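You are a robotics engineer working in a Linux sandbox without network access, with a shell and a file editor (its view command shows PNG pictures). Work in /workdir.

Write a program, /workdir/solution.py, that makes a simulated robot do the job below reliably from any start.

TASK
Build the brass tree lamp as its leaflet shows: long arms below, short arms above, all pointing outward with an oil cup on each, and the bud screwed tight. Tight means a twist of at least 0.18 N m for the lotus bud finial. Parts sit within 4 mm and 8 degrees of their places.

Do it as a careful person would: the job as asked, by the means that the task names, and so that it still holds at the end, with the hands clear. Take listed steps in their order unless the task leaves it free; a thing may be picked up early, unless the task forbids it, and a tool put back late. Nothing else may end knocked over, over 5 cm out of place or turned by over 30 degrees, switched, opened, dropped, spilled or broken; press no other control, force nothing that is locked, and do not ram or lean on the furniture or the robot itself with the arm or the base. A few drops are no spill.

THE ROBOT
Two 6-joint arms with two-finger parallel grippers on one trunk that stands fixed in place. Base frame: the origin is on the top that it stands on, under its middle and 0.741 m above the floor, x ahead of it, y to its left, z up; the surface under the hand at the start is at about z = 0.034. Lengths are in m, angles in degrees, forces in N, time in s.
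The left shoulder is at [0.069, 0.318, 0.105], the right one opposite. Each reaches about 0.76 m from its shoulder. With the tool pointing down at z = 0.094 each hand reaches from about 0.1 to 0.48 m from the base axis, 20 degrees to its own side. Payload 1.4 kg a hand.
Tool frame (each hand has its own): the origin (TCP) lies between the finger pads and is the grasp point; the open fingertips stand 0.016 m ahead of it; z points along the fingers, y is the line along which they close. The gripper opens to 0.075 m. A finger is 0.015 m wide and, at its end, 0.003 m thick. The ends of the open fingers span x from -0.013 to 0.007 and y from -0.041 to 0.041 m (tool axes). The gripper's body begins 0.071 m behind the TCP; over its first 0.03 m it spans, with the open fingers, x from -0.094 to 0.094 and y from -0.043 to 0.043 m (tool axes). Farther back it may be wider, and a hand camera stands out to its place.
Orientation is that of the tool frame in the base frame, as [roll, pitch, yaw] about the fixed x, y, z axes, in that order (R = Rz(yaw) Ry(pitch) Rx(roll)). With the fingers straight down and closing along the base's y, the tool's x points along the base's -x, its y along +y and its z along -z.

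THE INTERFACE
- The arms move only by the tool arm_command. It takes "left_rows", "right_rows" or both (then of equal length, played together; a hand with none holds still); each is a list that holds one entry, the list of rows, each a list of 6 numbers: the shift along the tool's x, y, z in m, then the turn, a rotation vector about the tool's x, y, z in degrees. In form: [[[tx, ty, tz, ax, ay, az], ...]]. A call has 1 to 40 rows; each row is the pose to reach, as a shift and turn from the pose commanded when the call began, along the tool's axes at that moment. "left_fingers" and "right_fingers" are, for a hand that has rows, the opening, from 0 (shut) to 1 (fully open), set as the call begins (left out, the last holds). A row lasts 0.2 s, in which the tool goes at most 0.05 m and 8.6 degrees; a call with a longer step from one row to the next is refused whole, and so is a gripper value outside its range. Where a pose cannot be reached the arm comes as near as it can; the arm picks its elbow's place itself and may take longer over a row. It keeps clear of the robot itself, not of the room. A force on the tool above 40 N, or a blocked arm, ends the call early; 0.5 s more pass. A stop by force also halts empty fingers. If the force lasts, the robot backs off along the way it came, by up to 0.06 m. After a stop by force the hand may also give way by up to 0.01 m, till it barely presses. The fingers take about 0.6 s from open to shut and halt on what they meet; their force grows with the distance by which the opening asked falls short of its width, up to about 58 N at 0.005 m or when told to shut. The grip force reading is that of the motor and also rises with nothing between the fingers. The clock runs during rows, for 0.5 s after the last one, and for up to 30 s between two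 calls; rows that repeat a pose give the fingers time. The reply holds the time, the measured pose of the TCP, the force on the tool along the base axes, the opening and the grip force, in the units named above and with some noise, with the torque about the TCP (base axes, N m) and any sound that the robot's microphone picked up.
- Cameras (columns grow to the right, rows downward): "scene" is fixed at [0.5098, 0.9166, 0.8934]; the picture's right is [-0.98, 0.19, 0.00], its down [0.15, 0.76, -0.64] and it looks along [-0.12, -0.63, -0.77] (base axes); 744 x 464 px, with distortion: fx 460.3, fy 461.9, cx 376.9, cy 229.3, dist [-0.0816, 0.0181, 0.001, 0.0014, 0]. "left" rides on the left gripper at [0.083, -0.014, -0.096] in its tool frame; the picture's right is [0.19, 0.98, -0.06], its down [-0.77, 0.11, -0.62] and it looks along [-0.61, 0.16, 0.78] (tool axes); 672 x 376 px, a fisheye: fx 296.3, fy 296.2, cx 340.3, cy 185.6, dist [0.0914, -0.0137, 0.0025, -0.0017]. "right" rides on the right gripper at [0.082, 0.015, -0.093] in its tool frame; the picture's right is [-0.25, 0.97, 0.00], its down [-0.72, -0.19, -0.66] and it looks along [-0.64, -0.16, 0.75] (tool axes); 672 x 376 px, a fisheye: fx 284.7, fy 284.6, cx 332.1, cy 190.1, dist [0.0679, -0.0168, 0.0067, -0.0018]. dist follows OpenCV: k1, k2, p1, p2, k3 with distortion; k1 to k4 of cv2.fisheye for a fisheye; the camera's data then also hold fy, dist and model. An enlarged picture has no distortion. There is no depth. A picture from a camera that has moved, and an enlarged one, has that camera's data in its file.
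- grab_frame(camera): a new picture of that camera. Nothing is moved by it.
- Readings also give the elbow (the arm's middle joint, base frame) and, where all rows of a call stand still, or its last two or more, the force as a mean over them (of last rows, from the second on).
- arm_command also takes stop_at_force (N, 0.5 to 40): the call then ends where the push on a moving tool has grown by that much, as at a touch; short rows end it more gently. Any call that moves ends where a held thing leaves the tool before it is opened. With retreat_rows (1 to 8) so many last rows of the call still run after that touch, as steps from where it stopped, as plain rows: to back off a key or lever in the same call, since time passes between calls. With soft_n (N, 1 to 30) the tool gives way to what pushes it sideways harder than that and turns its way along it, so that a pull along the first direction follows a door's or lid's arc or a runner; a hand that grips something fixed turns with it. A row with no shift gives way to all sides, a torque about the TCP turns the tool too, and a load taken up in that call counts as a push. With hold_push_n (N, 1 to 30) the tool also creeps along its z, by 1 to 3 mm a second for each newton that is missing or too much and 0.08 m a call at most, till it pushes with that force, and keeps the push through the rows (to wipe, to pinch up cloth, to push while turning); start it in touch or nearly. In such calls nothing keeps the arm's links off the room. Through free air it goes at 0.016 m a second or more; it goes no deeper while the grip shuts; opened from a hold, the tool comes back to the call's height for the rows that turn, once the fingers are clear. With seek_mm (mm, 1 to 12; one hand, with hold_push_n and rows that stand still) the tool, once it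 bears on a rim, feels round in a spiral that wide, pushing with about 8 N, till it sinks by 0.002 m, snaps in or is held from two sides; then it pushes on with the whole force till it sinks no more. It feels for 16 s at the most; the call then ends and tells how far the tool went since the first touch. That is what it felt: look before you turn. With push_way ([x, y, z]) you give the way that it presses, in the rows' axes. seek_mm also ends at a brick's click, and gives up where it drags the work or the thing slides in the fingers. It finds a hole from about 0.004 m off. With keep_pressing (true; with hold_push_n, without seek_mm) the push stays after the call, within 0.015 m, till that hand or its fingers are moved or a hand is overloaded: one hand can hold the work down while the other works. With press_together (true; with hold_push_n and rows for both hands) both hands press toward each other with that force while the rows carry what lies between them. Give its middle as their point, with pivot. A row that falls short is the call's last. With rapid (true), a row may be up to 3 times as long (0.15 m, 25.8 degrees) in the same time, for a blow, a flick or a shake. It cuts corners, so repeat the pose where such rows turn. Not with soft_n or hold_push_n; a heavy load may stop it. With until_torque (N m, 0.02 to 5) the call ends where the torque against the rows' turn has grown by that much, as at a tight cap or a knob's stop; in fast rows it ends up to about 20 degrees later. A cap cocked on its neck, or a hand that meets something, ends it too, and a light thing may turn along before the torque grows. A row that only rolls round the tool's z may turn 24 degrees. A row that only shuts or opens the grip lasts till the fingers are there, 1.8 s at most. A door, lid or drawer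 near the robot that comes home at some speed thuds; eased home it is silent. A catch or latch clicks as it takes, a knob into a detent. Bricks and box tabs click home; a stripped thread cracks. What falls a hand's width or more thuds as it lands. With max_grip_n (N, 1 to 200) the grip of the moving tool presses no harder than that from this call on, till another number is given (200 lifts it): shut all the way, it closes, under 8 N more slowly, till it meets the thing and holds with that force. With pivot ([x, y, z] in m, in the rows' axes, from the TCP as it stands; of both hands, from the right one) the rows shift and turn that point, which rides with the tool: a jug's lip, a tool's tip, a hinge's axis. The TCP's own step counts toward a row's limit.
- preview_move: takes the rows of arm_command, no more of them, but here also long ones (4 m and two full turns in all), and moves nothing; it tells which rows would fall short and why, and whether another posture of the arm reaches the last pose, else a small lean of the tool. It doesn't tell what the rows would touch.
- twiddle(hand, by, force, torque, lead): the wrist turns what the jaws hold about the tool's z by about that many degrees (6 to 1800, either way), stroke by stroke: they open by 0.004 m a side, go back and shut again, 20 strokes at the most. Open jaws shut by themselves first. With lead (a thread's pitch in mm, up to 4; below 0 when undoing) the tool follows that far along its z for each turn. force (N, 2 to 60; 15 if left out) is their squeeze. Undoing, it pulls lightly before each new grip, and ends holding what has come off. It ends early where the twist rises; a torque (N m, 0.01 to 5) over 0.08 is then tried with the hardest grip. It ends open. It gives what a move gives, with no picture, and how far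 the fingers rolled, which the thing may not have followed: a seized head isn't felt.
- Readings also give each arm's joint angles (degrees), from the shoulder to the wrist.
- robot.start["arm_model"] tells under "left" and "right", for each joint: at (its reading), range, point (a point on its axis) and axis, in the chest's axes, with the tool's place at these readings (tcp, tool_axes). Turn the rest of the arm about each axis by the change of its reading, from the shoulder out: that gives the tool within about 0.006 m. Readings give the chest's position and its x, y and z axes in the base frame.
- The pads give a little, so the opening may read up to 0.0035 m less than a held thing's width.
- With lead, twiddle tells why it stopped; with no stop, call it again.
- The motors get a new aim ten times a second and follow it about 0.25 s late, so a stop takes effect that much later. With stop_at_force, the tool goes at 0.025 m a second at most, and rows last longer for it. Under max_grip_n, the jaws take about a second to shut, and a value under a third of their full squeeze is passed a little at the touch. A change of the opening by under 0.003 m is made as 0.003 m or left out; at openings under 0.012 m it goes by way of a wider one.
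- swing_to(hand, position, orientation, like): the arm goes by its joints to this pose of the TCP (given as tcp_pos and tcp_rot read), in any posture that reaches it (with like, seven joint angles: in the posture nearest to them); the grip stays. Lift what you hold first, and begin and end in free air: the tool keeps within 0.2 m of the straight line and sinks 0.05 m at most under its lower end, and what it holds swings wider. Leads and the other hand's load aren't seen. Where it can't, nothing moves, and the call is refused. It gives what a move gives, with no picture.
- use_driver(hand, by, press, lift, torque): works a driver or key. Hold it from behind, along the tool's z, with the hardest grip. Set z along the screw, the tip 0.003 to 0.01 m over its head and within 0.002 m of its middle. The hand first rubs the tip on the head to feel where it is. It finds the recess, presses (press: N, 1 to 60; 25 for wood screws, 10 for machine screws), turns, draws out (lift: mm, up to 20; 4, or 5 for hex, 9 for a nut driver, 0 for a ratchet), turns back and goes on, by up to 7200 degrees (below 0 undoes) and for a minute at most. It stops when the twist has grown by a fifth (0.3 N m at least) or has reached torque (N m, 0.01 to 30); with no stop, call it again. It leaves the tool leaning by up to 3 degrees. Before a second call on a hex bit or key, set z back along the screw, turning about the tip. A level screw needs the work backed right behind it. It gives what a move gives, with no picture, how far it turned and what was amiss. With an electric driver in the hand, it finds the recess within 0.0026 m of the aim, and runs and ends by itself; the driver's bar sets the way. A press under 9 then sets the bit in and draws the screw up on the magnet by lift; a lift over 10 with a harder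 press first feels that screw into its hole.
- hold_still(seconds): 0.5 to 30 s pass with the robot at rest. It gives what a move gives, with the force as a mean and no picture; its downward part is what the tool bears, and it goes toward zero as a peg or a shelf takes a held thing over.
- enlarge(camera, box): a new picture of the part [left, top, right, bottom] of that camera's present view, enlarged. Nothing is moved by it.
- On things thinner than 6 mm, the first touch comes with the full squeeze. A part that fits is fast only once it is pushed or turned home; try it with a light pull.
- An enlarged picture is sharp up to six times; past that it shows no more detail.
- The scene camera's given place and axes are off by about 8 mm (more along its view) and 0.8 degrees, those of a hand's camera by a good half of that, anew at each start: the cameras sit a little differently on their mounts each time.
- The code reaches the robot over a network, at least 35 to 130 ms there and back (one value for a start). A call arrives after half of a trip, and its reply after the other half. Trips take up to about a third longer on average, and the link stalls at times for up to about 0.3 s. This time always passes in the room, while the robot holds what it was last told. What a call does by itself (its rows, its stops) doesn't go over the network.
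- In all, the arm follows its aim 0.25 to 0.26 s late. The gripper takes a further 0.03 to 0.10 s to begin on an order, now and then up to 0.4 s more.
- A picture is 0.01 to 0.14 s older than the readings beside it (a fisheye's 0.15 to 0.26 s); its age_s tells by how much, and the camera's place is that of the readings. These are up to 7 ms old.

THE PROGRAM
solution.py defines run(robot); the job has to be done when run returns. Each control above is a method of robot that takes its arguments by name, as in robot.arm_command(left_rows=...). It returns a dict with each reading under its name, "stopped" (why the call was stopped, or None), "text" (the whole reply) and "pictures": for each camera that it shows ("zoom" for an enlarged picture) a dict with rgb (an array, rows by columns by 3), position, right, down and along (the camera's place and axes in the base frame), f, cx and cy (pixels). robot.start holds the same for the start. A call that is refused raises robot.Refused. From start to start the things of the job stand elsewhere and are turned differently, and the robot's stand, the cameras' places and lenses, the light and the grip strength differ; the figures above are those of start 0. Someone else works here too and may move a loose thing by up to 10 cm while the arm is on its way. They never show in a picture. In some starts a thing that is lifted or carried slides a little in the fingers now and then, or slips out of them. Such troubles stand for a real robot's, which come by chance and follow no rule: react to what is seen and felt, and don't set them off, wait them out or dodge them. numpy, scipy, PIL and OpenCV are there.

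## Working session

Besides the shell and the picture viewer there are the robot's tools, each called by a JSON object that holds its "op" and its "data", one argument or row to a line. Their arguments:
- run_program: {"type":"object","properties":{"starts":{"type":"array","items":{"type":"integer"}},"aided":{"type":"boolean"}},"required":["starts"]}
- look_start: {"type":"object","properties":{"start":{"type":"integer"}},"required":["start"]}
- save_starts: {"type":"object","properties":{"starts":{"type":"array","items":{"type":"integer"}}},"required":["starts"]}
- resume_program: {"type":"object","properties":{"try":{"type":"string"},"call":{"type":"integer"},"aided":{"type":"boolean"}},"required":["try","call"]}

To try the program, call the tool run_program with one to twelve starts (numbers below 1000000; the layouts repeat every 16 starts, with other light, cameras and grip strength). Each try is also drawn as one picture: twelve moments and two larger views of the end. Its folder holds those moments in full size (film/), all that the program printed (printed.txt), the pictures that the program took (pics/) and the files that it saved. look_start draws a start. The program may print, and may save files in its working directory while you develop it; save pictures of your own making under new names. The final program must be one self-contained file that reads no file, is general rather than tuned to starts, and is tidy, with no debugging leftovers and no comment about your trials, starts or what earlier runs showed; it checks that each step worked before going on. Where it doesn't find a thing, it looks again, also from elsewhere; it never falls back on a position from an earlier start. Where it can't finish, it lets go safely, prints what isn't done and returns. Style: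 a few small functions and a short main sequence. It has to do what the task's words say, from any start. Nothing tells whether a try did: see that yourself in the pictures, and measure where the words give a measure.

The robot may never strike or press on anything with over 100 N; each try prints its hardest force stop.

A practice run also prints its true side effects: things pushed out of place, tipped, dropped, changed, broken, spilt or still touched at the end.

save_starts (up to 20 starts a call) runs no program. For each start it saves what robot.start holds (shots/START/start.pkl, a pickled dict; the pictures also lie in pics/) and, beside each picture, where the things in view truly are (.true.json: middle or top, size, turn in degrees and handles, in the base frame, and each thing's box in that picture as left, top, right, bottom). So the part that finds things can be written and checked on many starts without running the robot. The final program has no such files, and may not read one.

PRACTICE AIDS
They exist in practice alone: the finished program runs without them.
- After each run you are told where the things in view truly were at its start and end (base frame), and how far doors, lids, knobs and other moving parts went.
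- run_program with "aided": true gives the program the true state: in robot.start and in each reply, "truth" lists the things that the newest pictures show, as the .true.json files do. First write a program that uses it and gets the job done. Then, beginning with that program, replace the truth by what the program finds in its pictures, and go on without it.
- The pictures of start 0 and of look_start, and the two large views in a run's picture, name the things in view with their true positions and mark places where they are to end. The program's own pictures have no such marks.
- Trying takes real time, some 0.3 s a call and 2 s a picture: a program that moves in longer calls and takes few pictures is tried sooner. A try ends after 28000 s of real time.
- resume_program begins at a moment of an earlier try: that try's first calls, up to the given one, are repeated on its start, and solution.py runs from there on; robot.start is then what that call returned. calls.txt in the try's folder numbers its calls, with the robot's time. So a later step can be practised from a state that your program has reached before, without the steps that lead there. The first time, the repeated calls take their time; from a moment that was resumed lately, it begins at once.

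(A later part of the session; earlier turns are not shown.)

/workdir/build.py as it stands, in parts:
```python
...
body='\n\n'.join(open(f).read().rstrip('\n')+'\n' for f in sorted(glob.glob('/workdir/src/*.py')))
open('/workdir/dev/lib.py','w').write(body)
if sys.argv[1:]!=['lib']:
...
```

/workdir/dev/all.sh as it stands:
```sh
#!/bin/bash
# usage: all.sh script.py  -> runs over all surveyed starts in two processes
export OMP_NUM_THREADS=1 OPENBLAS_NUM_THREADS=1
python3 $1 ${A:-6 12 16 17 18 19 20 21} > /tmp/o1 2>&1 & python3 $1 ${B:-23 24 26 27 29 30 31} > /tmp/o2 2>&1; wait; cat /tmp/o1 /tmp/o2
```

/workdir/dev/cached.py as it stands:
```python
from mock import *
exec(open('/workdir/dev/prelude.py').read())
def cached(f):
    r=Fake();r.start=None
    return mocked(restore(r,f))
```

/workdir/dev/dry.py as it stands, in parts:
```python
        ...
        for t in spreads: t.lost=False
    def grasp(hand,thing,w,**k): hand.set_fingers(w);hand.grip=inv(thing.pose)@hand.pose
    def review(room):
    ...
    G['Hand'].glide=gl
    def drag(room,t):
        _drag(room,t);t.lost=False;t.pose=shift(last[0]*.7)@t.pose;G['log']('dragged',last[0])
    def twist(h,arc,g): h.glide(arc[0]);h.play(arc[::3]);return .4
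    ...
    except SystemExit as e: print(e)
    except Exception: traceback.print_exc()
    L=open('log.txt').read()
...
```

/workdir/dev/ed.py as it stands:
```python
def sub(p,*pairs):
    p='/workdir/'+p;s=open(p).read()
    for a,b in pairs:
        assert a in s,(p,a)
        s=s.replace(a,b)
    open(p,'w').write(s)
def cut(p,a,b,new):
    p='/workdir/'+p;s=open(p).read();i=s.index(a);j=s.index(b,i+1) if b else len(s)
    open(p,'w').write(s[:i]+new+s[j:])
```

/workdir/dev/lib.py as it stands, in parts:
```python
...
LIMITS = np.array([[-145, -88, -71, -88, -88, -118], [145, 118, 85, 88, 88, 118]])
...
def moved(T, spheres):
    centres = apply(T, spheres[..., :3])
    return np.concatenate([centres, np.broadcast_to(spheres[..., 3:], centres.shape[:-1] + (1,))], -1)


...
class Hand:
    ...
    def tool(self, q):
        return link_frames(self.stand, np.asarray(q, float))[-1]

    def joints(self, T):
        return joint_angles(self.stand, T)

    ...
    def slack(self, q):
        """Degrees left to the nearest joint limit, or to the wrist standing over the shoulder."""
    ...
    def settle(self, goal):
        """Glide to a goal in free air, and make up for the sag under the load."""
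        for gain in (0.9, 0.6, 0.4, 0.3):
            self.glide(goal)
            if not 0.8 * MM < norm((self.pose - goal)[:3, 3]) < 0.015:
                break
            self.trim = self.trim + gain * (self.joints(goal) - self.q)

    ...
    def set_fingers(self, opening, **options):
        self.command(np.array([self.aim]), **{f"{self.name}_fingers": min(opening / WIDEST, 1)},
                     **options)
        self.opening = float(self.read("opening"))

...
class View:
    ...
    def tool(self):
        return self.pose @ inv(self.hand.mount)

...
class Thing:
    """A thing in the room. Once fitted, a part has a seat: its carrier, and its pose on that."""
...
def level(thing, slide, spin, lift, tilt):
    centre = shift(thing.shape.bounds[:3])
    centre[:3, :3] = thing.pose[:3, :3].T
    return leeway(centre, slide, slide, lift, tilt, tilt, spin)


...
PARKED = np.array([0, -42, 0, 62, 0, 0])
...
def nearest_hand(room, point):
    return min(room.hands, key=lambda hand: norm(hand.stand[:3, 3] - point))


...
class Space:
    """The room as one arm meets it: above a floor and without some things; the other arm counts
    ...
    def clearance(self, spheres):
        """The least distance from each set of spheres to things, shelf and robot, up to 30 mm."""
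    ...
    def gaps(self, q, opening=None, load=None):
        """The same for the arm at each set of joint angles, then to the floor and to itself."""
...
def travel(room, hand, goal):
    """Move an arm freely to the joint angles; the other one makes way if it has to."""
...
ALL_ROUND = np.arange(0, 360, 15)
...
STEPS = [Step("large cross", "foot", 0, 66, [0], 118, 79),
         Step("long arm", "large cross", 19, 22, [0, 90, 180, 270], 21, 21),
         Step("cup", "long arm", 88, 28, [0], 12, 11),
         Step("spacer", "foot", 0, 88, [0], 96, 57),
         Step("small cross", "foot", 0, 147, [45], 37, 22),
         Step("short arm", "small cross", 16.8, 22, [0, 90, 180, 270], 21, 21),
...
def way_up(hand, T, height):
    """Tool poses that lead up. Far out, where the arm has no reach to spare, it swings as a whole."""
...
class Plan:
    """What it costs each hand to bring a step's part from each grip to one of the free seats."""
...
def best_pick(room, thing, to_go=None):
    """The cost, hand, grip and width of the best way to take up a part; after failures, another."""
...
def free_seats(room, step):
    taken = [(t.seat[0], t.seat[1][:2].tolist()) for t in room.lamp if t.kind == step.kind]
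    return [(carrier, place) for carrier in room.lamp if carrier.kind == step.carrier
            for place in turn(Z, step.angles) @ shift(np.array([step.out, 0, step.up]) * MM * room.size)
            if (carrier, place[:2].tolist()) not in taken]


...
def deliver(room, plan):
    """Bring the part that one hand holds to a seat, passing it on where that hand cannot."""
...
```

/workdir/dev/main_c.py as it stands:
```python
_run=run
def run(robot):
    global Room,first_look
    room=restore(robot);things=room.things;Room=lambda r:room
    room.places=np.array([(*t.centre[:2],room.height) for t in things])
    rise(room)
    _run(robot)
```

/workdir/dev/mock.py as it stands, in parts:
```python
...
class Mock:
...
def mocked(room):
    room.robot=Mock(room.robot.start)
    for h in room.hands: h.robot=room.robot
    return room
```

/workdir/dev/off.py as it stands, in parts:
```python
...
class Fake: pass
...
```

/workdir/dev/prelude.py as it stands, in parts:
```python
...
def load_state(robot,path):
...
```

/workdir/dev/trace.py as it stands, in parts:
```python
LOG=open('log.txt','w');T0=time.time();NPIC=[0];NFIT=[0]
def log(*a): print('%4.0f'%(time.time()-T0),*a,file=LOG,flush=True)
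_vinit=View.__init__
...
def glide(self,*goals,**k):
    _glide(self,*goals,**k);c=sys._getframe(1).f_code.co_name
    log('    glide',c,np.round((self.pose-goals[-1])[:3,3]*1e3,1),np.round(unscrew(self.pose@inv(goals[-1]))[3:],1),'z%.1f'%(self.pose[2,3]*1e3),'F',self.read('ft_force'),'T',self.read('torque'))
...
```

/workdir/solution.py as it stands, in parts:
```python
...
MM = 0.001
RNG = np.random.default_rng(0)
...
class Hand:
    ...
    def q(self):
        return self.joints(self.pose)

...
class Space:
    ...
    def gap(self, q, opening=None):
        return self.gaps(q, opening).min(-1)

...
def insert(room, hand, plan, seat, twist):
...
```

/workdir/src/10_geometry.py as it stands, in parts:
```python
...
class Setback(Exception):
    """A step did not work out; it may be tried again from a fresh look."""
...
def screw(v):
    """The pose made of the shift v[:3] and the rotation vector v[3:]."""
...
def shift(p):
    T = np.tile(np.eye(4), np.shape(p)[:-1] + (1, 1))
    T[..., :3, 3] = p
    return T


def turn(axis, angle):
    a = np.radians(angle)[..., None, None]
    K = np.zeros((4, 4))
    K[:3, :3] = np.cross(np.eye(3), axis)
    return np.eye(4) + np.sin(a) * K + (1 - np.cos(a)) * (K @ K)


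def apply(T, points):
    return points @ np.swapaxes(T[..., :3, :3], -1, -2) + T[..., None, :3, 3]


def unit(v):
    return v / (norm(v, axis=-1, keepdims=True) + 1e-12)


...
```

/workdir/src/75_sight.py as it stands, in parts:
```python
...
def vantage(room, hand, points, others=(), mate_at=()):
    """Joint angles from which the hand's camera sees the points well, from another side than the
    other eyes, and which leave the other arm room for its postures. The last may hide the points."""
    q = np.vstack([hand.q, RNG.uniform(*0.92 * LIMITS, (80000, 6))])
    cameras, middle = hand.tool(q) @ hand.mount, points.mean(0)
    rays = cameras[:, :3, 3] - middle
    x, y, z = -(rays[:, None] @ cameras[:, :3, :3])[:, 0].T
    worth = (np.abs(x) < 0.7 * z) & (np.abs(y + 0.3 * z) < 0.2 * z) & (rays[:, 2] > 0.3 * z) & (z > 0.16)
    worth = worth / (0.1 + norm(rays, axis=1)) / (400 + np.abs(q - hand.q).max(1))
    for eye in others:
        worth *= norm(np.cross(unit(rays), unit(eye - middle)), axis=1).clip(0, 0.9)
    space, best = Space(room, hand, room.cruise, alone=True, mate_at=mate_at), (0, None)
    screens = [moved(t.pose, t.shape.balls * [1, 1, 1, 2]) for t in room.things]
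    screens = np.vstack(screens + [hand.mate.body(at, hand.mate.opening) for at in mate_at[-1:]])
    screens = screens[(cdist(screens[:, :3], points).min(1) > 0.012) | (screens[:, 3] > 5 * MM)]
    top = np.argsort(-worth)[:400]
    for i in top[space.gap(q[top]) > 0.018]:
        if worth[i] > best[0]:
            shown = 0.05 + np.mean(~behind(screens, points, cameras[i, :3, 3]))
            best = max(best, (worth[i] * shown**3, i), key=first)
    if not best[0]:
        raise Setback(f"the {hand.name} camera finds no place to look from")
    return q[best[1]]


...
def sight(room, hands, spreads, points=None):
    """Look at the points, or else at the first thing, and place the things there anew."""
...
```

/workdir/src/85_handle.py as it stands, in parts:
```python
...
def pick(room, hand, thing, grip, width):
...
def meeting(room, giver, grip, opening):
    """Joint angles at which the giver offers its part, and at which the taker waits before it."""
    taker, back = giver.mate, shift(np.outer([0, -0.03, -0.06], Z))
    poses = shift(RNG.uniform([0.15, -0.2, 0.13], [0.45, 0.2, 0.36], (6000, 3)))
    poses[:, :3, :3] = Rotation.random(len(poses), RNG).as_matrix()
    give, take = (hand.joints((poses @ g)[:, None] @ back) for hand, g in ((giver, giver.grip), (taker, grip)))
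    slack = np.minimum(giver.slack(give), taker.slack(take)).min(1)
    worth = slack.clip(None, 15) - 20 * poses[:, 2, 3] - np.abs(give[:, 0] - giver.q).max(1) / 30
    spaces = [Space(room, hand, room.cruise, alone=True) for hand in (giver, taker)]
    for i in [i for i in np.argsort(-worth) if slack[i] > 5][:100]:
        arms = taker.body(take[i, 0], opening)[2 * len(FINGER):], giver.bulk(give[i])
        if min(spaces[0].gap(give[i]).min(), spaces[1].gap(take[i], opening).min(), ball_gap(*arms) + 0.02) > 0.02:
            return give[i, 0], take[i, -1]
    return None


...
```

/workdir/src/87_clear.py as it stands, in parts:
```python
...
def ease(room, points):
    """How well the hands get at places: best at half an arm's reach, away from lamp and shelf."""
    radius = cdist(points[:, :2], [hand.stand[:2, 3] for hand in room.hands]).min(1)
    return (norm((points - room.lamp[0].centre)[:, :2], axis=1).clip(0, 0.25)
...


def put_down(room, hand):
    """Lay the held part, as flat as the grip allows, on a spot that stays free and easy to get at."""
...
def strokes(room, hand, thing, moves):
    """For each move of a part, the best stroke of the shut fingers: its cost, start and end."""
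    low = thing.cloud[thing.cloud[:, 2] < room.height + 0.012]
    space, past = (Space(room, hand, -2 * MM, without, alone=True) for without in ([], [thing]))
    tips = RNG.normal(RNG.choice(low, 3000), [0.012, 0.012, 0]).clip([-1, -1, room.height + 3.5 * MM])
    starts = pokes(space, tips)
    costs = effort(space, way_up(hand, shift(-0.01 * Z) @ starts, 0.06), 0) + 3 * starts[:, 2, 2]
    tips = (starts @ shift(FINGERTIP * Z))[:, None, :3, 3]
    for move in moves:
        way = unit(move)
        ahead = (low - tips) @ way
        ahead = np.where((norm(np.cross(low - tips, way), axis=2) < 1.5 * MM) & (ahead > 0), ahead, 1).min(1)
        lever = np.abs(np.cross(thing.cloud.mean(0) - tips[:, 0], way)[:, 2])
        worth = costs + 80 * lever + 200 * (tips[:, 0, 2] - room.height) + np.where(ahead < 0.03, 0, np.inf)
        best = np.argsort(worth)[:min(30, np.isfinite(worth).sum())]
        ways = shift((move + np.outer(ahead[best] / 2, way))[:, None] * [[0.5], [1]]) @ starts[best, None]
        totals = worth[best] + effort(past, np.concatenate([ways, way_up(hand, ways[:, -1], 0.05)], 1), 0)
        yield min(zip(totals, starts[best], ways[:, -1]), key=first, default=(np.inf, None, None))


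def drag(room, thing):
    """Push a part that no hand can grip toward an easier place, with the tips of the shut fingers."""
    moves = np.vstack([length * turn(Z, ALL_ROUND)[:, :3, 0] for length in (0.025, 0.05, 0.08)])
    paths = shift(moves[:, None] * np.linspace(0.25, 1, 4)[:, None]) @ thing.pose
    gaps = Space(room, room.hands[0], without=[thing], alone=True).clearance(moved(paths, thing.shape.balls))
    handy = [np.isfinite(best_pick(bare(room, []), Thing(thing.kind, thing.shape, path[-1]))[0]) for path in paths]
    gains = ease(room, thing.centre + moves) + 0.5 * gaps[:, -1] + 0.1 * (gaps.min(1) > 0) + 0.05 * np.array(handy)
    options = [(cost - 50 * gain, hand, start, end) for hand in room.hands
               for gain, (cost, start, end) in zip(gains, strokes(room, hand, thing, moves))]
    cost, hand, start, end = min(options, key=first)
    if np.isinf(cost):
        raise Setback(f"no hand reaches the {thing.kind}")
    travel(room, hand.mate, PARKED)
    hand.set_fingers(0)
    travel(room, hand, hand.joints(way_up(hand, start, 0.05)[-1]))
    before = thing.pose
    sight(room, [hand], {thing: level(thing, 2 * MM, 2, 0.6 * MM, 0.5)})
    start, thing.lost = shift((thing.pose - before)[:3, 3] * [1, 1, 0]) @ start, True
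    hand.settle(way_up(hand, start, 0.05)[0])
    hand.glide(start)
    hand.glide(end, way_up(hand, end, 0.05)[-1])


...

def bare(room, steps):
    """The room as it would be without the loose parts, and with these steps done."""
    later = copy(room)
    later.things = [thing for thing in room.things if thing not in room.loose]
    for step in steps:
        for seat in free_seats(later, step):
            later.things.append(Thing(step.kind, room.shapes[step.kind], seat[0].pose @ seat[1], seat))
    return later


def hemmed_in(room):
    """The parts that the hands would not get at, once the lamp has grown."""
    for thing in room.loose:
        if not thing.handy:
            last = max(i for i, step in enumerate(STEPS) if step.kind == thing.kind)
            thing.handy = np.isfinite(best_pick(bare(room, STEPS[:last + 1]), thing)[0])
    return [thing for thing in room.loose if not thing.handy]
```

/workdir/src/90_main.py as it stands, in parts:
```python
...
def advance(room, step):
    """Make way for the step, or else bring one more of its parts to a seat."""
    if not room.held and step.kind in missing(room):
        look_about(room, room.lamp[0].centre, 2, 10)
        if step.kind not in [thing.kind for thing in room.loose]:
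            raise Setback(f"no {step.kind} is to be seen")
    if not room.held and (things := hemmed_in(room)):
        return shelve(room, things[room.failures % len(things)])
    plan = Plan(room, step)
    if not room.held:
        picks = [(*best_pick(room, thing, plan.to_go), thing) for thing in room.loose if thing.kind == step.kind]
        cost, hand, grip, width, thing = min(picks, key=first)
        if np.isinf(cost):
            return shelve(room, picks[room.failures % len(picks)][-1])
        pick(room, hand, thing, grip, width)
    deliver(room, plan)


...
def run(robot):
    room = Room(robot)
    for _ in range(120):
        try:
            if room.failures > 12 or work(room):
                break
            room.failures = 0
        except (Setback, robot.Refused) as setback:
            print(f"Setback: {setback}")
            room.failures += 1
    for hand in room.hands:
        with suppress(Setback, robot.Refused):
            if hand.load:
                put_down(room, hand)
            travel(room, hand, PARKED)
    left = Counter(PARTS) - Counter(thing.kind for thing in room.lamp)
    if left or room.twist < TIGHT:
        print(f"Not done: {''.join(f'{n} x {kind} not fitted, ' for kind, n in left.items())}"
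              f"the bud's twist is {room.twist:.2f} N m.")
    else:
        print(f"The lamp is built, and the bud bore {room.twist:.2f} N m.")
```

```bash
cd /workdir/dev && export OMP_NUM_THREADS=1 && cat > /tmp/e.py <<'E'
import sys;sys.path.insert(0,'/workdir/dev')
from ed import *
sub('src/87_clear.py',('< room.height + 0.012]','< room.height + 0.018]'),
('RNG.normal(RNG.choice(low, 3000), [0.012','RNG.normal(RNG.choice(low, 3000) - 4 * MM * Z, [0.012'),
('[:, None, :3, 3]\n    for move','[:, None, :3, 3] + 3 * MM * Z\n    for move'))
sub('dev/dry.py',('def grasp(hand,thing,w,**k)','def grasp(hand,thing,g,w,**k)'))
sub('src/90_main.py',('''    if not room.held and (things := hemmed_in(room)):
''','''    if not room.held and room.failures < 6 and (things := hemmed_in(room)):
'''))
E
python3 /tmp/e.py; cd /workdir; python3 build.py dev/prelude.py dev/trace.py dev/main_c.py; cd dev; sed -i 's/for _ in range(120)/for _ in range(50)/' ../solution.py; A="30 16 17" B="19 21 23" timeout 575 ./all.sh dry.py || cat /tmp/o1 /tmp/o2
```

```text
The lamp is built, and the bud bore 0.40 N m.
== 30 cpu 199 calls 551 rows 4227 {'pick': 21, 'hand_over': 11, 'insert': 20, 'put_down': 1, 'drag': 0}
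The lamp is built, and the bud bore 0.40 N m.
== 16 cpu 215 calls 524 rows 4190 {'pick': 20, 'hand_over': 9, 'insert': 20, 'put_down': 0, 'drag': 1}
Setback: the left camera finds no place to look from
Setback: the left camera finds no place to look from
Setback: the left camera finds no place to look from
Setback: the left camera finds no place to look from
Setback: the left camera finds no place to look from
Setback: the left camera finds no place to look from
Setback: the left camera finds no place to look from
Setback: the left camera finds no place to look from
Setback: the left camera finds no place to look from
Setback: the right arm finds no free way
Setback: the left camera finds no place to look from
Setback: the left camera finds no place to look from
Setback: the left camera finds no place to look from
Setback: the left camera finds no place to look from
Setback: the left camera finds no place to look from
Setback: the left camera finds no place to look from
Setback: the left camera finds no place to look from
Setback: the left camera finds no place to look from
Setback: the left camera finds no place to look from
Setback: the left camera finds no place to look from
Setback: the left camera finds no place to look from
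Setback: the left camera finds no place to look from
Setback: the left camera finds no place to look from
Setback: the left camera finds no place to look from
Setback: the left camera finds no place to look from
Setback: the left camera finds no place to look from
Setback: the left camera finds no place to look from
Setback: the left camera finds no place to look from
Setback: the left camera finds no place to look from
Setback: the left camera finds no place to look from
Setback: the left camera finds no place to look from
Setback: the left camera finds no place to look from
Setback: the left camera finds no place to look from
Setback: the left camera finds no place to look from
Setback: the left camera finds no place to look from
Setback: the left camera finds no place to look from
Setback: the left camera finds no place to look from
Setback: the left camera finds no place to look from
Not done: 1 x spacer not fitted, 1 x small cross not fitted, 1 x bud not fitted, 4 x short arm not fitted, 5 x cup not fitted, the bud's twist is 0.00 N m.
== 19 cpu 384 calls 469 rows 3929 {'pick': 23, 'hand_over': 10, 'insert': 46, 'put_down': 15, 'drag': 2}
```

```bash
cd /workdir/dev && pkill -f dry.py; grep -v -e glide -e fingers /tmp/dry_start19/log.txt | awk '{$1="";print}' | tr '\n' ';' | cut -c1-1500
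```

```text
 shelve cup; pick left cup; put_down left; shelve long arm; drag long arm; dragged [-0.06 -0.06 -0. ]; shelve long arm; drag long arm; dragged [-0.08 -0.02 -0. ]; shelve cup; pick left cup; put_down left; pick left large cross; hand_over large cross left; hand_over large cross right; hand_over large cross left; insert right large cross; SETBACK the left camera finds no place to look from; insert right large cross; SETBACK the left camera finds no place to look from; insert right large cross; SETBACK the left camera finds no place to look from; put_down right; pick right large cross; insert right large cross; pick left long arm; hand_over long arm left; insert right long arm; pick left long arm; hand_over long arm left; insert right long arm; pick left long arm; hand_over long arm left; hand_over long arm right; insert left long arm; pick left long arm; hand_over long arm left; hand_over long arm right; hand_over long arm left; insert right long arm; SETBACK the left camera finds no place to look from; insert right long arm; SETBACK the left camera finds no place to look from; insert right long arm; SETBACK the left camera finds no place to look from; put_down right; pick right long arm; insert right long arm; SETBACK the left camera finds no place to look from; insert right long arm; SETBACK the left camera finds no place to look from; insert right long arm; SETBACK the left camera finds no place to look from; put_down right; pick right long arm; insert right long arm; SETBAC
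```

```bash
cd /workdir/dev && export OMP_NUM_THREADS=1 && cat > /tmp/e.py <<'E'
import sys;sys.path.insert(0,'/workdir/dev')
from ed import *
sub('src/75_sight.py',('''    top = np.argsort(-worth)[:400]
    for i in top[space.gap(q[top]) > 0.018]:
        if worth[i] > best[0]:
''','''    for some in np.split(np.argsort(-worth)[:4000], 20):
        some = some[worth[some] > best[0]]
        for i in some[space.gap(q[some]) > 0.018]:
'''))
sub('dev/dry.py',("    m=Mock(","""    _sb=G['Setback'].__init__;ns=[0]
    def sb(self,*a):
        _sb(self,*a);fr=sys._getframe(1)
        while fr and 'room' not in fr.f_locals: fr=fr.f_back
        ns[0]+=1;G['save_state'](fr.f_locals['room'],f'sb{ns[0]}.pkl')
        if ns[0]>14: raise SystemExit('too many')
    G['Setback'].__init__=sb;G['print']=lambda s:s.startswith('Setback') or print(s)
    m=Mock("""),("flush=True)","dict(Counter(l.split('SETBACK')[1] for l in L.split('\\n') if 'SETBACK' in l)),flush=True)"))
E
python3 /tmp/e.py; cd /workdir; python3 build.py dev/prelude.py dev/trace.py dev/main_c.py; cd dev; sed -i 's/for _ in range(120)/for _ in range(50)/' ../solution.py; A="19 17 21 29 12 26 27" B="23 24 31 18 20 6" ./all.sh dry.py
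```

```text
Traceback (most recent call last):
  File "/workdir/dev/dry.py", line 29, in <module>
    try: G['run'](m)
         ~~~~~~~~^^^
  File "/workdir/solution.py", line 2085, in run
    _run(robot)
    ~~~~^^^^^^^
  File "/workdir/solution.py", line 1989, in run
    if room.failures > 12 or work(room):
                             ~~~~^^^^^^
  File "/workdir/solution.py", line 1976, in work
    advance(room, steps[0])
    ~~~~~~~^^^^^^^^^^^^^^^^
  File "/workdir/solution.py", line 1959, in advance
    return shelve(room, things[room.failures % len(things)])
  File "/workdir/solution.py", line 2054, in g
    log(f.__name__,*[getattr(x,'name',None) or getattr(x,'kind','') for x in a if hasattr(x,'name') or hasattr(x,'kind')])
    ~~~^^^^^^^^^^^^^^^^^^^^^^^^^^^^^^^^^^^^^^^^^^^^^^^^^^^^^^^^^^^^^^^^^^^^^^^^^^^^^^^^^^^^^^^^^^^^^^^^^^^^^^^^^^^^^^^^^^^
  File "/workdir/solution.py", line 2039, in log
    def log(*a): print('%4.0f'%(time.time()-T0),*a,file=LOG,flush=True)
                 ~~~~~^^^^^^^^^^^^^^^^^^^^^^^^^^^^^^^^^^^^^^^^^^^^^^^^^
TypeError: <lambda>() got an unexpected keyword argument 'file'
== 19 cpu 11 calls 5 rows 40 {'pick': 0, 'hand_over': 0, 'insert': 0, 'put_down': 0, 'drag': 0} {}
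Traceback (most recent call last):
  File "/workdir/dev/dry.py", line 29, in <module>
    try: G['run'](m)
         ~~~~~~~~^^^
  File "/workdir/solution.py", line 2085, in run
    _run(robot)
    ~~~~^^^^^^^
  File "/workdir/solution.py", line 1989, in run
    if room.failures > 12 or work(room):
                             ~~~~^^^^^^
  File "/workdir/solution.py", line 1976, in work
    advance(room, steps[0])
    ~~~~~~~^^^^^^^^^^^^^^^^
  File "/workdir/solution.py", line 1959, in advance
    return shelve(room, things[room.failures % len(things)])
  File "/workdir/solution.py", line 2054, in g
    log(f.__name__,*[getattr(x,'name',None) or getattr(x,'kind','') for x in a if hasattr(x,'name') or hasattr(x,'kind')])
    ~~~^^^^^^^^^^^^^^^^^^^^^^^^^^^^^^^^^^^^^^^^^^^^^^^^^^^^^^^^^^^^^^^^^^^^^^^^^^^^^^^^^^^^^^^^^^^^^^^^^^^^^^^^^^^^^^^^^^^
  File "/workdir/solution.py", line 2039, in log
    def log(*a): print('%4.0f'%(time.time()-T0),*a,file=LOG,flush=True)
                 ~~~~~^^^^^^^^^^^^^^^^^^^^^^^^^^^^^^^^^^^^^^^^^^^^^^^^^
TypeError: <lambda>() got an unexpected keyword argument 'file'
== 17 cpu 12 calls 4 rows 26 {'pick': 0, 'hand_over': 0, 'insert': 0, 'put_down': 0, 'drag': 0} {}
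Traceback (most recent call last):
  File "/workdir/dev/dry.py", line 29, in <module>
    try: G['run'](m)
         ~~~~~~~~^^^
  File "/workdir/solution.py", line 2085, in run
    _run(robot)
    ~~~~^^^^^^^
  File "/workdir/solution.py", line 1989, in run
    if room.failures > 12 or work(room):
                             ~~~~^^^^^^
  File "/workdir/solution.py", line 1976, in work
    advance(room, steps[0])
    ~~~~~~~^^^^^^^^^^^^^^^^
  File "/workdir/solution.py", line 1959, in advance
    return shelve(room, things[room.failures % len(things)])
  File "/workdir/solution.py", line 2054, in g
    log(f.__name__,*[getattr(x,'name',None) or getattr(x,'kind','') for x in a if hasattr(x,'name') or hasattr(x,'kind')])
    ~~~^^^^^^^^^^^^^^^^^^^^^^^^^^^^^^^^^^^^^^^^^^^^^^^^^^^^^^^^^^^^^^^^^^^^^^^^^^^^^^^^^^^^^^^^^^^^^^^^^^^^^^^^^^^^^^^^^^^
  File "/workdir/solution.py", line 2039, in log
    def log(*a): print('%4.0f'%(time.time()-T0),*a,file=LOG,flush=True)
                 ~~~~~^^^^^^^^^^^^^^^^^^^^^^^^^^^^^^^^^^^^^^^^^^^^^^^^^
TypeError: <lambda>() got an unexpected keyword argument 'file'
== 21 cpu 13 calls 5 rows 30 {'pick': 0, 'hand_over': 0, 'insert': 0, 'put_down': 0, 'drag': 0} {}
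Traceback (most recent call last):
  File "/workdir/dev/dry.py", line 29, in <module>
    try: G['run'](m)
         ~~~~~~~~^^^
  File "/workdir/solution.py", line 2085, in run
    _run(robot)
    ~~~~^^^^^^^
  File "/workdir/solution.py", line 1989, in run
    if room.failures > 12 or work(room):
                             ~~~~^^^^^^
  File "/workdir/solution.py", line 1976, in work
    advance(room, steps[0])
    ~~~~~~~^^^^^^^^^^^^^^^^
  File "/workdir/solution.py", line 1959, in advance
    return shelve(room, things[room.failures % len(things)])
  File "/workdir/solution.py", line 2054, in g
    log(f.__name__,*[getattr(x,'name',None) or getattr(x,'kind','') for x in a if hasattr(x,'name') or hasattr(x,'kind')])
    ~~~^^^^^^^^^^^^^^^^^^^^^^^^^^^^^^^^^^^^^^^^^^^^^^^^^^^^^^^^^^^^^^^^^^^^^^^^^^^^^^^^^^^^^^^^^^^^^^^^^^^^^^^^^^^^^^^^^^^
  File "/workdir/solution.py", line 2039, in log
    def log(*a): print('%4.0f'%(time.time()-T0),*a,file=LOG,flush=True)
                 ~~~~~^^^^^^^^^^^^^^^^^^^^^^^^^^^^^^^^^^^^^^^^^^^^^^^^^
TypeError: <lambda>() got an unexpected keyword argument 'file'
== 29 cpu 13 calls 4 rows 28 {'pick': 0, 'hand_over': 0, 'insert': 0, 'put_down': 0, 'drag': 0} {}
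Traceback (most recent call last):
  File "/workdir/dev/dry.py", line 29, in <module>
    try: G['run'](m)
         ~~~~~~~~^^^
  File "/workdir/solution.py", line 2085, in run
    _run(robot)
    ~~~~^^^^^^^
  File "/workdir/solution.py", line 1989, in run
    if room.failures > 12 or work(room):
                             ~~~~^^^^^^
  File "/workdir/solution.py", line 1976, in work
    advance(room, steps[0])
    ~~~~~~~^^^^^^^^^^^^^^^^
  File "/workdir/solution.py", line 1966, in advance
    pick(room, hand, thing, grip, width)
    ~~~~^^^^^^^^^^^^^^^^^^^^^^^^^^^^^^^^
  File "/workdir/solution.py", line 2054, in g
    log(f.__name__,*[getattr(x,'name',None) or getattr(x,'kind','') for x in a if hasattr(x,'name') or hasattr(x,'kind')])
    ~~~^^^^^^^^^^^^^^^^^^^^^^^^^^^^^^^^^^^^^^^^^^^^^^^^^^^^^^^^^^^^^^^^^^^^^^^^^^^^^^^^^^^^^^^^^^^^^^^^^^^^^^^^^^^^^^^^^^^
  File "/workdir/solution.py", line 2039, in log
    def log(*a): print('%4.0f'%(time.time()-T0),*a,file=LOG,flush=True)
                 ~~~~~^^^^^^^^^^^^^^^^^^^^^^^^^^^^^^^^^^^^^^^^^^^^^^^^^
TypeError: <lambda>() got an unexpected keyword argument 'file'
== 12 cpu 15 calls 4 rows 27 {'pick': 0, 'hand_over': 0, 'insert': 0, 'put_down': 0, 'drag': 0} {}
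Traceback (most recent call last):
  File "/workdir/dev/dry.py", line 29, in <module>
    try: G['run'](m)
         ~~~~~~~~^^^
  File "/workdir/solution.py", line 2085, in run
    _run(robot)
    ~~~~^^^^^^^
  File "/workdir/solution.py", line 1989, in run
    if room.failures > 12 or work(room):
                             ~~~~^^^^^^
  File "/workdir/solution.py", line 1976, in work
    advance(room, steps[0])
    ~~~~~~~^^^^^^^^^^^^^^^^
  File "/workdir/solution.py", line 1959, in advance
    return shelve(room, things[room.failures % len(things)])
  File "/workdir/solution.py", line 2054, in g
    log(f.__name__,*[getattr(x,'name',None) or getattr(x,'kind','') for x in a if hasattr(x,'name') or hasattr(x,'kind')])
    ~~~^^^^^^^^^^^^^^^^^^^^^^^^^^^^^^^^^^^^^^^^^^^^^^^^^^^^^^^^^^^^^^^^^^^^^^^^^^^^^^^^^^^^^^^^^^^^^^^^^^^^^^^^^^^^^^^^^^^
  File "/workdir/solution.py", line 2039, in log
    def log(*a): print('%4.0f'%(time.time()-T0),*a,file=LOG,flush=True)
                 ~~~~~^^^^^^^^^^^^^^^^^^^^^^^^^^^^^^^^^^^^^^^^^^^^^^^^^
TypeError: <lambda>() got an unexpected keyword argument 'file'
== 26 cpu 17 calls 4 rows 27 {'pick': 0, 'hand_over': 0, 'insert': 0, 'put_down': 0, 'drag': 0} {}
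Traceback (most recent call last):
  File "/workdir/dev/dry.py", line 29, in <module>
    try: G['run'](m)
         ~~~~~~~~^^^
  File "/workdir/solution.py", line 2085, in run
    _run(robot)
    ~~~~^^^^^^^
  File "/workdir/solution.py", line 1989, in run
    if room.failures > 12 or work(room):
                             ~~~~^^^^^^
  File "/workdir/solution.py", line 1976, in work
    advance(room, steps[0])
    ~~~~~~~^^^^^^^^^^^^^^^^
  File "/workdir/solution.py", line 1966, in advance
    pick(room, hand, thing, grip, width)
    ~~~~^^^^^^^^^^^^^^^^^^^^^^^^^^^^^^^^
  File "/workdir/solution.py", line 2054, in g
    log(f.__name__,*[getattr(x,'name',None) or getattr(x,'kind','') for x in a if hasattr(x,'name') or hasattr(x,'kind')])
    ~~~^^^^^^^^^^^^^^^^^^^^^^^^^^^^^^^^^^^^^^^^^^^^^^^^^^^^^^^^^^^^^^^^^^^^^^^^^^^^^^^^^^^^^^^^^^^^^^^^^^^^^^^^^^^^^^^^^^^
  File "/workdir/solution.py", line 2039, in log
    def log(*a): print('%4.0f'%(time.time()-T0),*a,file=LOG,flush=True)
                 ~~~~~^^^^^^^^^^^^^^^^^^^^^^^^^^^^^^^^^^^^^^^^^^^^^^^^^
TypeError: <lambda>() got an unexpected keyword argument 'file'
== 27 cpu 14 calls 5 rows 32 {'pick': 0, 'hand_over': 0, 'insert': 0, 'put_down': 0, 'drag': 0} {}
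Traceback (most recent call last):
  File "/workdir/dev/dry.py", line 29, in <module>
    try: G['run'](m)
         ~~~~~~~~^^^
  File "/workdir/solution.py", line 2085, in run
    _run(robot)
    ~~~~^^^^^^^
  File "/workdir/solution.py", line 1989, in run
    if room.failures > 12 or work(room):
                             ~~~~^^^^^^
  File "/workdir/solution.py", line 1976, in work
    advance(room, steps[0])
    ~~~~~~~^^^^^^^^^^^^^^^^
  File "/workdir/solution.py", line 1959, in advance
    return shelve(room, things[room.failures % len(things)])
  File "/workdir/solution.py", line 2054, in g
    log(f.__name__,*[getattr(x,'name',None) or getattr(x,'kind','') for x in a if hasattr(x,'name') or hasattr(x,'kind')])
    ~~~^^^^^^^^^^^^^^^^^^^^^^^^^^^^^^^^^^^^^^^^^^^^^^^^^^^^^^^^^^^^^^^^^^^^^^^^^^^^^^^^^^^^^^^^^^^^^^^^^^^^^^^^^^^^^^^^^^^
  File "/workdir/solution.py", line 2039, in log
    def log(*a): print('%4.0f'%(time.time()-T0),*a,file=LOG,flush=True)
                 ~~~~~^^^^^^^^^^^^^^^^^^^^^^^^^^^^^^^^^^^^^^^^^^^^^^^^^
TypeError: <lambda>() got an unexpected keyword argument 'file'
== 23 cpu 11 calls 4 rows 27 {'pick': 0, 'hand_over': 0, 'insert': 0, 'put_down': 0, 'drag': 0} {}
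Traceback (most recent call last):
  File "/workdir/dev/dry.py", line 29, in <module>
    try: G['run'](m)
         ~~~~~~~~^^^
  File "/workdir/solution.py", line 2085, in run
    _run(robot)
    ~~~~^^^^^^^
  File "/workdir/solution.py", line 1989, in run
    if room.failures > 12 or work(room):
                             ~~~~^^^^^^
  File "/workdir/solution.py", line 1976, in work
    advance(room, steps[0])
    ~~~~~~~^^^^^^^^^^^^^^^^
  File "/workdir/solution.py", line 1959, in advance
    return shelve(room, things[room.failures % len(things)])
  File "/workdir/solution.py", line 2054, in g
    log(f.__name__,*[getattr(x,'name',None) or getattr(x,'kind','') for x in a if hasattr(x,'name') or hasattr(x,'kind')])
    ~~~^^^^^^^^^^^^^^^^^^^^^^^^^^^^^^^^^^^^^^^^^^^^^^^^^^^^^^^^^^^^^^^^^^^^^^^^^^^^^^^^^^^^^^^^^^^^^^^^^^^^^^^^^^^^^^^^^^^
  File "/workdir/solution.py", line 2039, in log
    def log(*a): print('%4.0f'%(time.time()-T0),*a,file=LOG,flush=True)
                 ~~~~~^^^^^^^^^^^^^^^^^^^^^^^^^^^^^^^^^^^^^^^^^^^^^^^^^
TypeError: <lambda>() got an unexpected keyword argument 'file'
== 24 cpu 13 calls 4 rows 27 {'pick': 0, 'hand_over': 0, 'insert': 0, 'put_down': 0, 'drag': 0} {}
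Traceback (most recent call last):
  File "/workdir/dev/dry.py", line 29, in <module>
    try: G['run'](m)
         ~~~~~~~~^^^
  File "/workdir/solution.py", line 2085, in run
    _run(robot)
    ~~~~^^^^^^^
  File "/workdir/solution.py", line 1989, in run
    if room.failures > 12 or work(room):
                             ~~~~^^^^^^
  File "/workdir/solution.py", line 1976, in work
    advance(room, steps[0])
    ~~~~~~~^^^^^^^^^^^^^^^^
  File "/workdir/solution.py", line 1959, in advance
    return shelve(room, things[room.failures % len(things)])
  File "/workdir/solution.py", line 2054, in g
    log(f.__name__,*[getattr(x,'name',None) or getattr(x,'kind','') for x in a if hasattr(x,'name') or hasattr(x,'kind')])
    ~~~^^^^^^^^^^^^^^^^^^^^^^^^^^^^^^^^^^^^^^^^^^^^^^^^^^^^^^^^^^^^^^^^^^^^^^^^^^^^^^^^^^^^^^^^^^^^^^^^^^^^^^^^^^^^^^^^^^^
  File "/workdir/solution.py", line 2039, in log
    def log(*a): print('%4.0f'%(time.time()-T0),*a,file=LOG,flush=True)
                 ~~~~~^^^^^^^^^^^^^^^^^^^^^^^^^^^^^^^^^^^^^^^^^^^^^^^^^
TypeError: <lambda>() got an unexpected keyword argument 'file'
== 31 cpu 12 calls 4 rows 27 {'pick': 0, 'hand_over': 0, 'insert': 0, 'put_down': 0, 'drag': 0} {}
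Traceback (most recent call last):
  File "/workdir/dev/dry.py", line 29, in <module>
    try: G['run'](m)
         ~~~~~~~~^^^
  File "/workdir/solution.py", line 2085, in run
    _run(robot)
    ~~~~^^^^^^^
  File "/workdir/solution.py", line 1989, in run
    if room.failures > 12 or work(room):
                             ~~~~^^^^^^
  File "/workdir/solution.py", line 1976, in work
    advance(room, steps[0])
    ~~~~~~~^^^^^^^^^^^^^^^^
  File "/workdir/solution.py", line 1959, in advance
    return shelve(room, things[room.failures % len(things)])
  File "/workdir/solution.py", line 2054, in g
    log(f.__name__,*[getattr(x,'name',None) or getattr(x,'kind','') for x in a if hasattr(x,'name') or hasattr(x,'kind')])
    ~~~^^^^^^^^^^^^^^^^^^^^^^^^^^^^^^^^^^^^^^^^^^^^^^^^^^^^^^^^^^^^^^^^^^^^^^^^^^^^^^^^^^^^^^^^^^^^^^^^^^^^^^^^^^^^^^^^^^^
  File "/workdir/solution.py", line 2039, in log
    def log(*a): print('%4.0f'%(time.time()-T0),*a,file=LOG,flush=True)
                 ~~~~~^^^^^^^^^^^^^^^^^^^^^^^^^^^^^^^^^^^^^^^^^^^^^^^^^
TypeError: <lambda>() got an unexpected keyword argument 'file'
== 18 cpu 11 calls 4 rows 28 {'pick': 0, 'hand_over': 0, 'insert': 0, 'put_down': 0, 'drag': 0} {}
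Traceback (most recent call last):
  File "/workdir/dev/dry.py", line 29, in <module>
    try: G['run'](m)
         ~~~~~~~~^^^
  File "/workdir/solution.py", line 2085, in run
    _run(robot)
    ~~~~^^^^^^^
  File "/workdir/solution.py", line 1989, in run
    if room.failures > 12 or work(room):
                             ~~~~^^^^^^
  File "/workdir/solution.py", line 1976, in work
    advance(room, steps[0])
    ~~~~~~~^^^^^^^^^^^^^^^^
  File "/workdir/solution.py", line 1966, in advance
    pick(room, hand, thing, grip, width)
    ~~~~^^^^^^^^^^^^^^^^^^^^^^^^^^^^^^^^
  File "/workdir/solution.py", line 2054, in g
    log(f.__name__,*[getattr(x,'name',None) or getattr(x,'kind','') for x in a if hasattr(x,'name') or hasattr(x,'kind')])
    ~~~^^^^^^^^^^^^^^^^^^^^^^^^^^^^^^^^^^^^^^^^^^^^^^^^^^^^^^^^^^^^^^^^^^^^^^^^^^^^^^^^^^^^^^^^^^^^^^^^^^^^^^^^^^^^^^^^^^^
  File "/workdir/solution.py", line 2039, in log
    def log(*a): print('%4.0f'%(time.time()-T0),*a,file=LOG,flush=True)
                 ~~~~~^^^^^^^^^^^^^^^^^^^^^^^^^^^^^^^^^^^^^^^^^^^^^^^^^
TypeError: <lambda>() got an unexpected keyword argument 'file'
== 20 cpu 15 calls 4 rows 28 {'pick': 0, 'hand_over': 0, 'insert': 0, 'put_down': 0, 'drag': 0} {}
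Traceback (most recent call last):
  File "/workdir/dev/dry.py", line 29, in <module>
    try: G['run'](m)
         ~~~~~~~~^^^
  File "/workdir/solution.py", line 2085, in run
    _run(robot)
    ~~~~^^^^^^^
  File "/workdir/solution.py", line 1989, in run
    if room.failures > 12 or work(room):
                             ~~~~^^^^^^
  File "/workdir/solution.py", line 1976, in work
    advance(room, steps[0])
    ~~~~~~~^^^^^^^^^^^^^^^^
  File "/workdir/solution.py", line 1959, in advance
    return shelve(room, things[room.failures % len(things)])
  File "/workdir/solution.py", line 2054, in g
    log(f.__name__,*[getattr(x,'name',None) or getattr(x,'kind','') for x in a if hasattr(x,'name') or hasattr(x,'kind')])
    ~~~^^^^^^^^^^^^^^^^^^^^^^^^^^^^^^^^^^^^^^^^^^^^^^^^^^^^^^^^^^^^^^^^^^^^^^^^^^^^^^^^^^^^^^^^^^^^^^^^^^^^^^^^^^^^^^^^^^^
  File "/workdir/solution.py", line 2039, in log
    def log(*a): print('%4.0f'%(time.time()-T0),*a,file=LOG,flush=True)
                 ~~~~~^^^^^^^^^^^^^^^^^^^^^^^^^^^^^^^^^^^^^^^^^^^^^^^^^
TypeError: <lambda>() got an unexpected keyword argument 'file'
== 6 cpu 12 calls 5 rows 41 {'pick': 0, 'hand_over': 0, 'insert': 0, 'put_down': 0, 'drag': 0} {}
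```

```bash
cd /workdir/dev && export OMP_NUM_THREADS=1 && sed -i "s/G\['print'\]=lambda s:s.startswith('Setback') or print(s)/G['print']=lambda s,*a,**k:s.startswith('Setback') or print(s,*a,**k)/; s/except Exception: traceback.print_exc()/except Exception: print(traceback.format_exc(limit=-2)[-500:])/" dry.py && sed -i 's#cat /tmp/o1 /tmp/o2#tail -c 3500 /tmp/o1; tail -c 3500 /tmp/o2#' all.sh && A="19 17" B="23 24" timeout 570 ./all.sh dry.py || tail -n 9 /tmp/o1 /tmp/o2
```

```text
==> /tmp/o1 <==
too many
== 19 cpu 147 calls 306 rows 2525 {'pick': 12, 'hand_over': 10, 'insert': 19, 'put_down': 6, 'drag': 2} {' the left camera finds no place to look from': 13, ' the right arm finds no free way': 2}
Not done: 1 x spacer not fitted, 1 x small cross not fitted, 1 x bud not fitted, 4 x short arm not fitted, 5 x cup not fitted, the bud's twist is 0.00 N m.
== 17 cpu 148 calls 324 rows 2612 {'pick': 14, 'hand_over': 8, 'insert': 22, 'put_down': 6, 'drag': 0} {' the left camera finds no place to look from': 14}

==> /tmp/o2 <==
The lamp is built, and the bud bore 0.40 N m.
== 23 cpu 288 calls 535 rows 4285 {'pick': 22, 'hand_over': 7, 'insert': 20, 'put_down': 2, 'drag': 4} {}
```

```bash
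cd /workdir/dev && export OMP_NUM_THREADS=1 && cat /tmp/o2; pkill -f dry.py; grep -v -e glide -e fingers /tmp/dry_start24/log.txt | awk '{$1="";print}' | tr '\n' ';' | cut -c1-700; cat > /tmp/c.py <<'E'
import sys;sys.path.insert(0,'/workdir/dev')
from cached import *
import lib
lib.sight=lambda *a,**k:None
def van(room,hand,points,others=(),mate_at=()):
    q = RNG.uniform(*0.92 * LIMITS, (200000, 6))
    cameras, middle = hand.tool(q) @ hand.mount, points.mean(0)
    rays = cameras[:, :3, 3] - middle
    x, y, z = -(rays[:, None] @ cameras[:, :3, :3])[:, 0].T
    print('target',(middle-hand.stand[:3,3]).round(3),'mate',mate_at[1].round())
    sp=Space(room, hand, room.cruise, alone=True, mate_at=mate_at)
    print('parked',sp.gaps(np.array([PARKED+[h,0,0,0,0,0] for h in (0,45,90)])).round(3))
    for name,m in dict(now=(np.abs(x) < 0.7 * z) & (np.abs(y + 0.3 * z) < 0.2 * z) & (rays[:, 2] > 0.3 * z) & (z > 0.16),wide=(np.abs(x) < 1.1 * z) & (np.abs(y + 0.2 * z) < 0.35 * z) & (rays[:, 2] > 0.2 * z) & (z > 0.12)).items():
        g=sp.gaps(q[m]);print(name,m.sum(),(g>.018).sum(0),(g>.018).all(1).sum(),(g>.008).all(1).sum(),g[:,0].max())
    raise SystemExit
lib.vantage=van
for f in (17,19):
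    r=Fake();r.start=None
    room=mocked(load_state(r,f'/tmp/dry_start{f}/sb12.pkl'));step=[s for s in STEPS if free_seats(room,s)][0]
    try: deliver(room,Plan(room,step))
    except SystemExit: pass
E
python3 /tmp/c.py
```

```text
The lamp is built, and the bud bore 0.40 N m.
== 23 cpu 288 calls 535 rows 4285 {'pick': 22, 'hand_over': 7, 'insert': 20, 'put_down': 2, 'drag': 4} {}
 shelve long arm; drag long arm; SETBACK no hand reaches the long arm; shelve bud; pick left bud; put_down left; shelve long arm; drag long arm; SETBACK no hand reaches the long arm; shelve long arm; drag long arm; SETBACK no hand reaches the long arm; shelve long arm; drag long arm; SETBACK no hand reaches the long arm; shelve long arm; drag long arm; SETBACK no hand reaches the long arm; shelve long arm; drag long arm; SETBACK no hand reaches the long arm; shelve long arm; drag long arm; SETBACK no hand reaches the long arm; pick left large cross; insert left large cross; shelve long arm; drag long arm; SETBACK no hand reaches the long arm; shelve long arm; drag long arm; SETBACK no hand r
target [0.11 0.06 0.14] mate [ 76.  52. -46.  23.  11.  21.]
parked [[-0.02  0.25  0.15  0.11]
 [-0.    0.25  0.15  0.11]
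 [-0.03  0.25  0.15  0.11]]
now 5 [0 1 1 1] 0 0 -0.03363320228781517
wide 168 [ 0 62 58 58] 0 0 -0.004936062843977455
target [0.18 0.04 0.07] mate [ 74.  48. -14. -21.  38.  -8.]
parked [[0.03 0.25 0.15 0.12]
 [0.03 0.25 0.15 0.12]
 [0.01 0.25 0.15 0.12]]
now 141 [10 60 58 56] 0 5 0.03
wide 1002 [ 52 371 432 470] 12 46 0.03
```

```bash
cd /workdir/dev && export OMP_NUM_THREADS=1 && cat > /tmp/e.py <<'E'
import sys;sys.path.insert(0,'/workdir/dev')
from ed import *
sub('src/10_geometry.py',('def apply(T','''def any_way(points):
    """Poses at the points, turned at random."""
    return screw(np.c_[points, Rotation.random(len(points), RNG).as_rotvec(degrees=True)])


def apply(T'''))
sub('src/85_handle.py',('''    poses = shift(RNG.uniform([0.15, -0.2, 0.13], [0.45, 0.2, 0.36], (6000, 3)))
    poses[:, :3, :3] = Rotation.random(len(poses), RNG).as_matrix()
''','''    poses = any_way(RNG.uniform([0.15, -0.2, 0.13], [0.45, 0.2, 0.36], (6000, 3)))
'''))
cut('src/75_sight.py','    q = np.vstack([hand.q, RNG','    for eye in others','''    middle = points.mean(0)
    targets = RNG.uniform([-1, -0.5, 1], [1, -0.1, 1], (40000, 3)) * RNG.uniform(0.15, 0.35, (40000, 1))
    q = hand.joints(any_way(middle + 0 * targets) @ shift(-targets) @ inv(hand.mount))
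    q = np.vstack([hand.q, q[hand.slack(q) > 4], RNG.uniform(*0.9 * LIMITS, (1000, 6))])
    cameras = hand.tool(q) @ hand.mount
    rays = cameras[:, :3, 3] - middle
    x, y, z = -(rays[:, None] @ cameras[:, :3, :3])[:, 0].T
    worth = (np.abs(x) < z) & (np.abs(y + 0.3 * z) < 0.2 * z) & (rays[:, 2] > 0.3 * z) & (z > 0.15)
    worth = (worth + 1e-3) / (0.1 + norm(rays, axis=1)) / (400 + np.abs(q - hand.q).max(1))
''')
sub('src/75_sight.py',('np.split(np.argsort(-worth)[:4000], 20)','np.array_split(np.argsort(-worth), 40)'),
('sees the points well, from another side than the\n    other eyes,','sees the points best, from another side than the\n    other eyes,'))
cut('src/87_clear.py','def drag(','def bare(','''def best_stroke(room, thing):
    """The cost, hand, start and end of the stroke that pushes a part toward the easiest place."""
    moves = np.vstack([length * turn(Z, ALL_ROUND)[:, :3, 0] for length in (0.025, 0.05, 0.08)])
    paths = shift(moves[:, None] * np.linspace(0.25, 1, 4)[:, None]) @ thing.pose
    gaps = Space(room, room.hands[0], without=[thing], alone=True).clearance(moved(paths, thing.shape.balls))
    gains = ease(room, thing.centre + moves) + 0.5 * gaps[:, -1] + 0.1 * (gaps.min(1) > 0)
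    options = [[cost - 50 * gain, hand, start, end, path[-1]] for hand in room.hands
               for gain, path, (cost, start, end) in zip(gains, paths, strokes(room, hand, thing, moves))]
    for option in sorted(options, key=first)[:12]:
        option[0] -= 2.5 * handy(room, Thing(thing.kind, thing.shape, option[-1]))
    return min(options, key=first)[:4]


def drag(room, hand, thing, start, end):
    travel(room, hand.mate, PARKED)
    hand.set_fingers(0)
    travel(room, hand, hand.joints(way_up(hand, start, 0.05)[-1]))
    before = thing.centre
    sight(room, [hand], {thing: level(thing, 2 * MM, 2, 0.6 * MM, 0.5)})
    if norm(thing.centre - before) > 5 * MM:
        raise Setback(f"the {thing.kind} has moved")
    thing.lost = True
    hand.settle(way_up(hand, start, 0.05)[0])
    hand.glide(start)
    hand.glide(end, way_up(hand, end, 0.05)[-1])


def shelve(room, thing):
    """Carry or push a part to an easier place, or else one of those that lie before it."""
    before = thing.centre + 0.06 * unit(nearest_hand(room, thing.centre).stand[:3, 3] - thing.centre)
    for part in sorted(room.loose, key=lambda part: (part is not thing) * norm(part.centre - before))[:3]:
        cost, hand, *hold = best_pick(room, part)
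        if np.isfinite(cost):
            pick(room, hand, part, *hold)
            return put_down(room, hand)
        cost, hand, *way = best_stroke(room, part)
        if np.isfinite(cost):
            return drag(room, hand, part, *way)
    raise Setback(f"no hand reaches the {thing.kind}")


''')
cut('src/87_clear.py','def hemmed_in',None,'''def handy(room, thing):
    """Whether a hand would get at a part even when the lamp has grown up to it."""
    last = max(i for i, step in enumerate(STEPS) if step.kind == thing.kind)
    return np.isfinite(best_pick(bare(room, STEPS[:last + 1]), thing)[0])


def hemmed_in(room):
    for thing in room.loose:
        thing.handy = thing.handy or handy(room, thing)
    return [thing for thing in room.loose if not thing.handy]
''')
sub('dev/dry.py',('def drag(room,t):\n        _drag(room,t)','def drag(room,h,t,*a):\n        _drag(room,h,t,*a)'))
E
python3 /tmp/e.py; cd /workdir; python3 build.py dev/prelude.py dev/trace.py dev/main_c.py; cd dev; A="19" B="17" timeout 570 ./all.sh dry.py || tail -n 9 /tmp/o1 /tmp/o2
```

```text
too many
== 19 cpu 117 calls 222 rows 1840 {'pick': 7, 'hand_over': 12, 'insert': 4, 'put_down': 4, 'drag': 2} {' the left arm finds no free way': 8, ' the right arm finds no free way': 7}
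The lamp is built, and the bud bore 0.40 N m.
== 17 cpu 201 calls 570 rows 4569 {'pick': 21, 'hand_over': 12, 'insert': 20, 'put_down': 1, 'drag': 0} {' the left arm finds no free way': 1}
```

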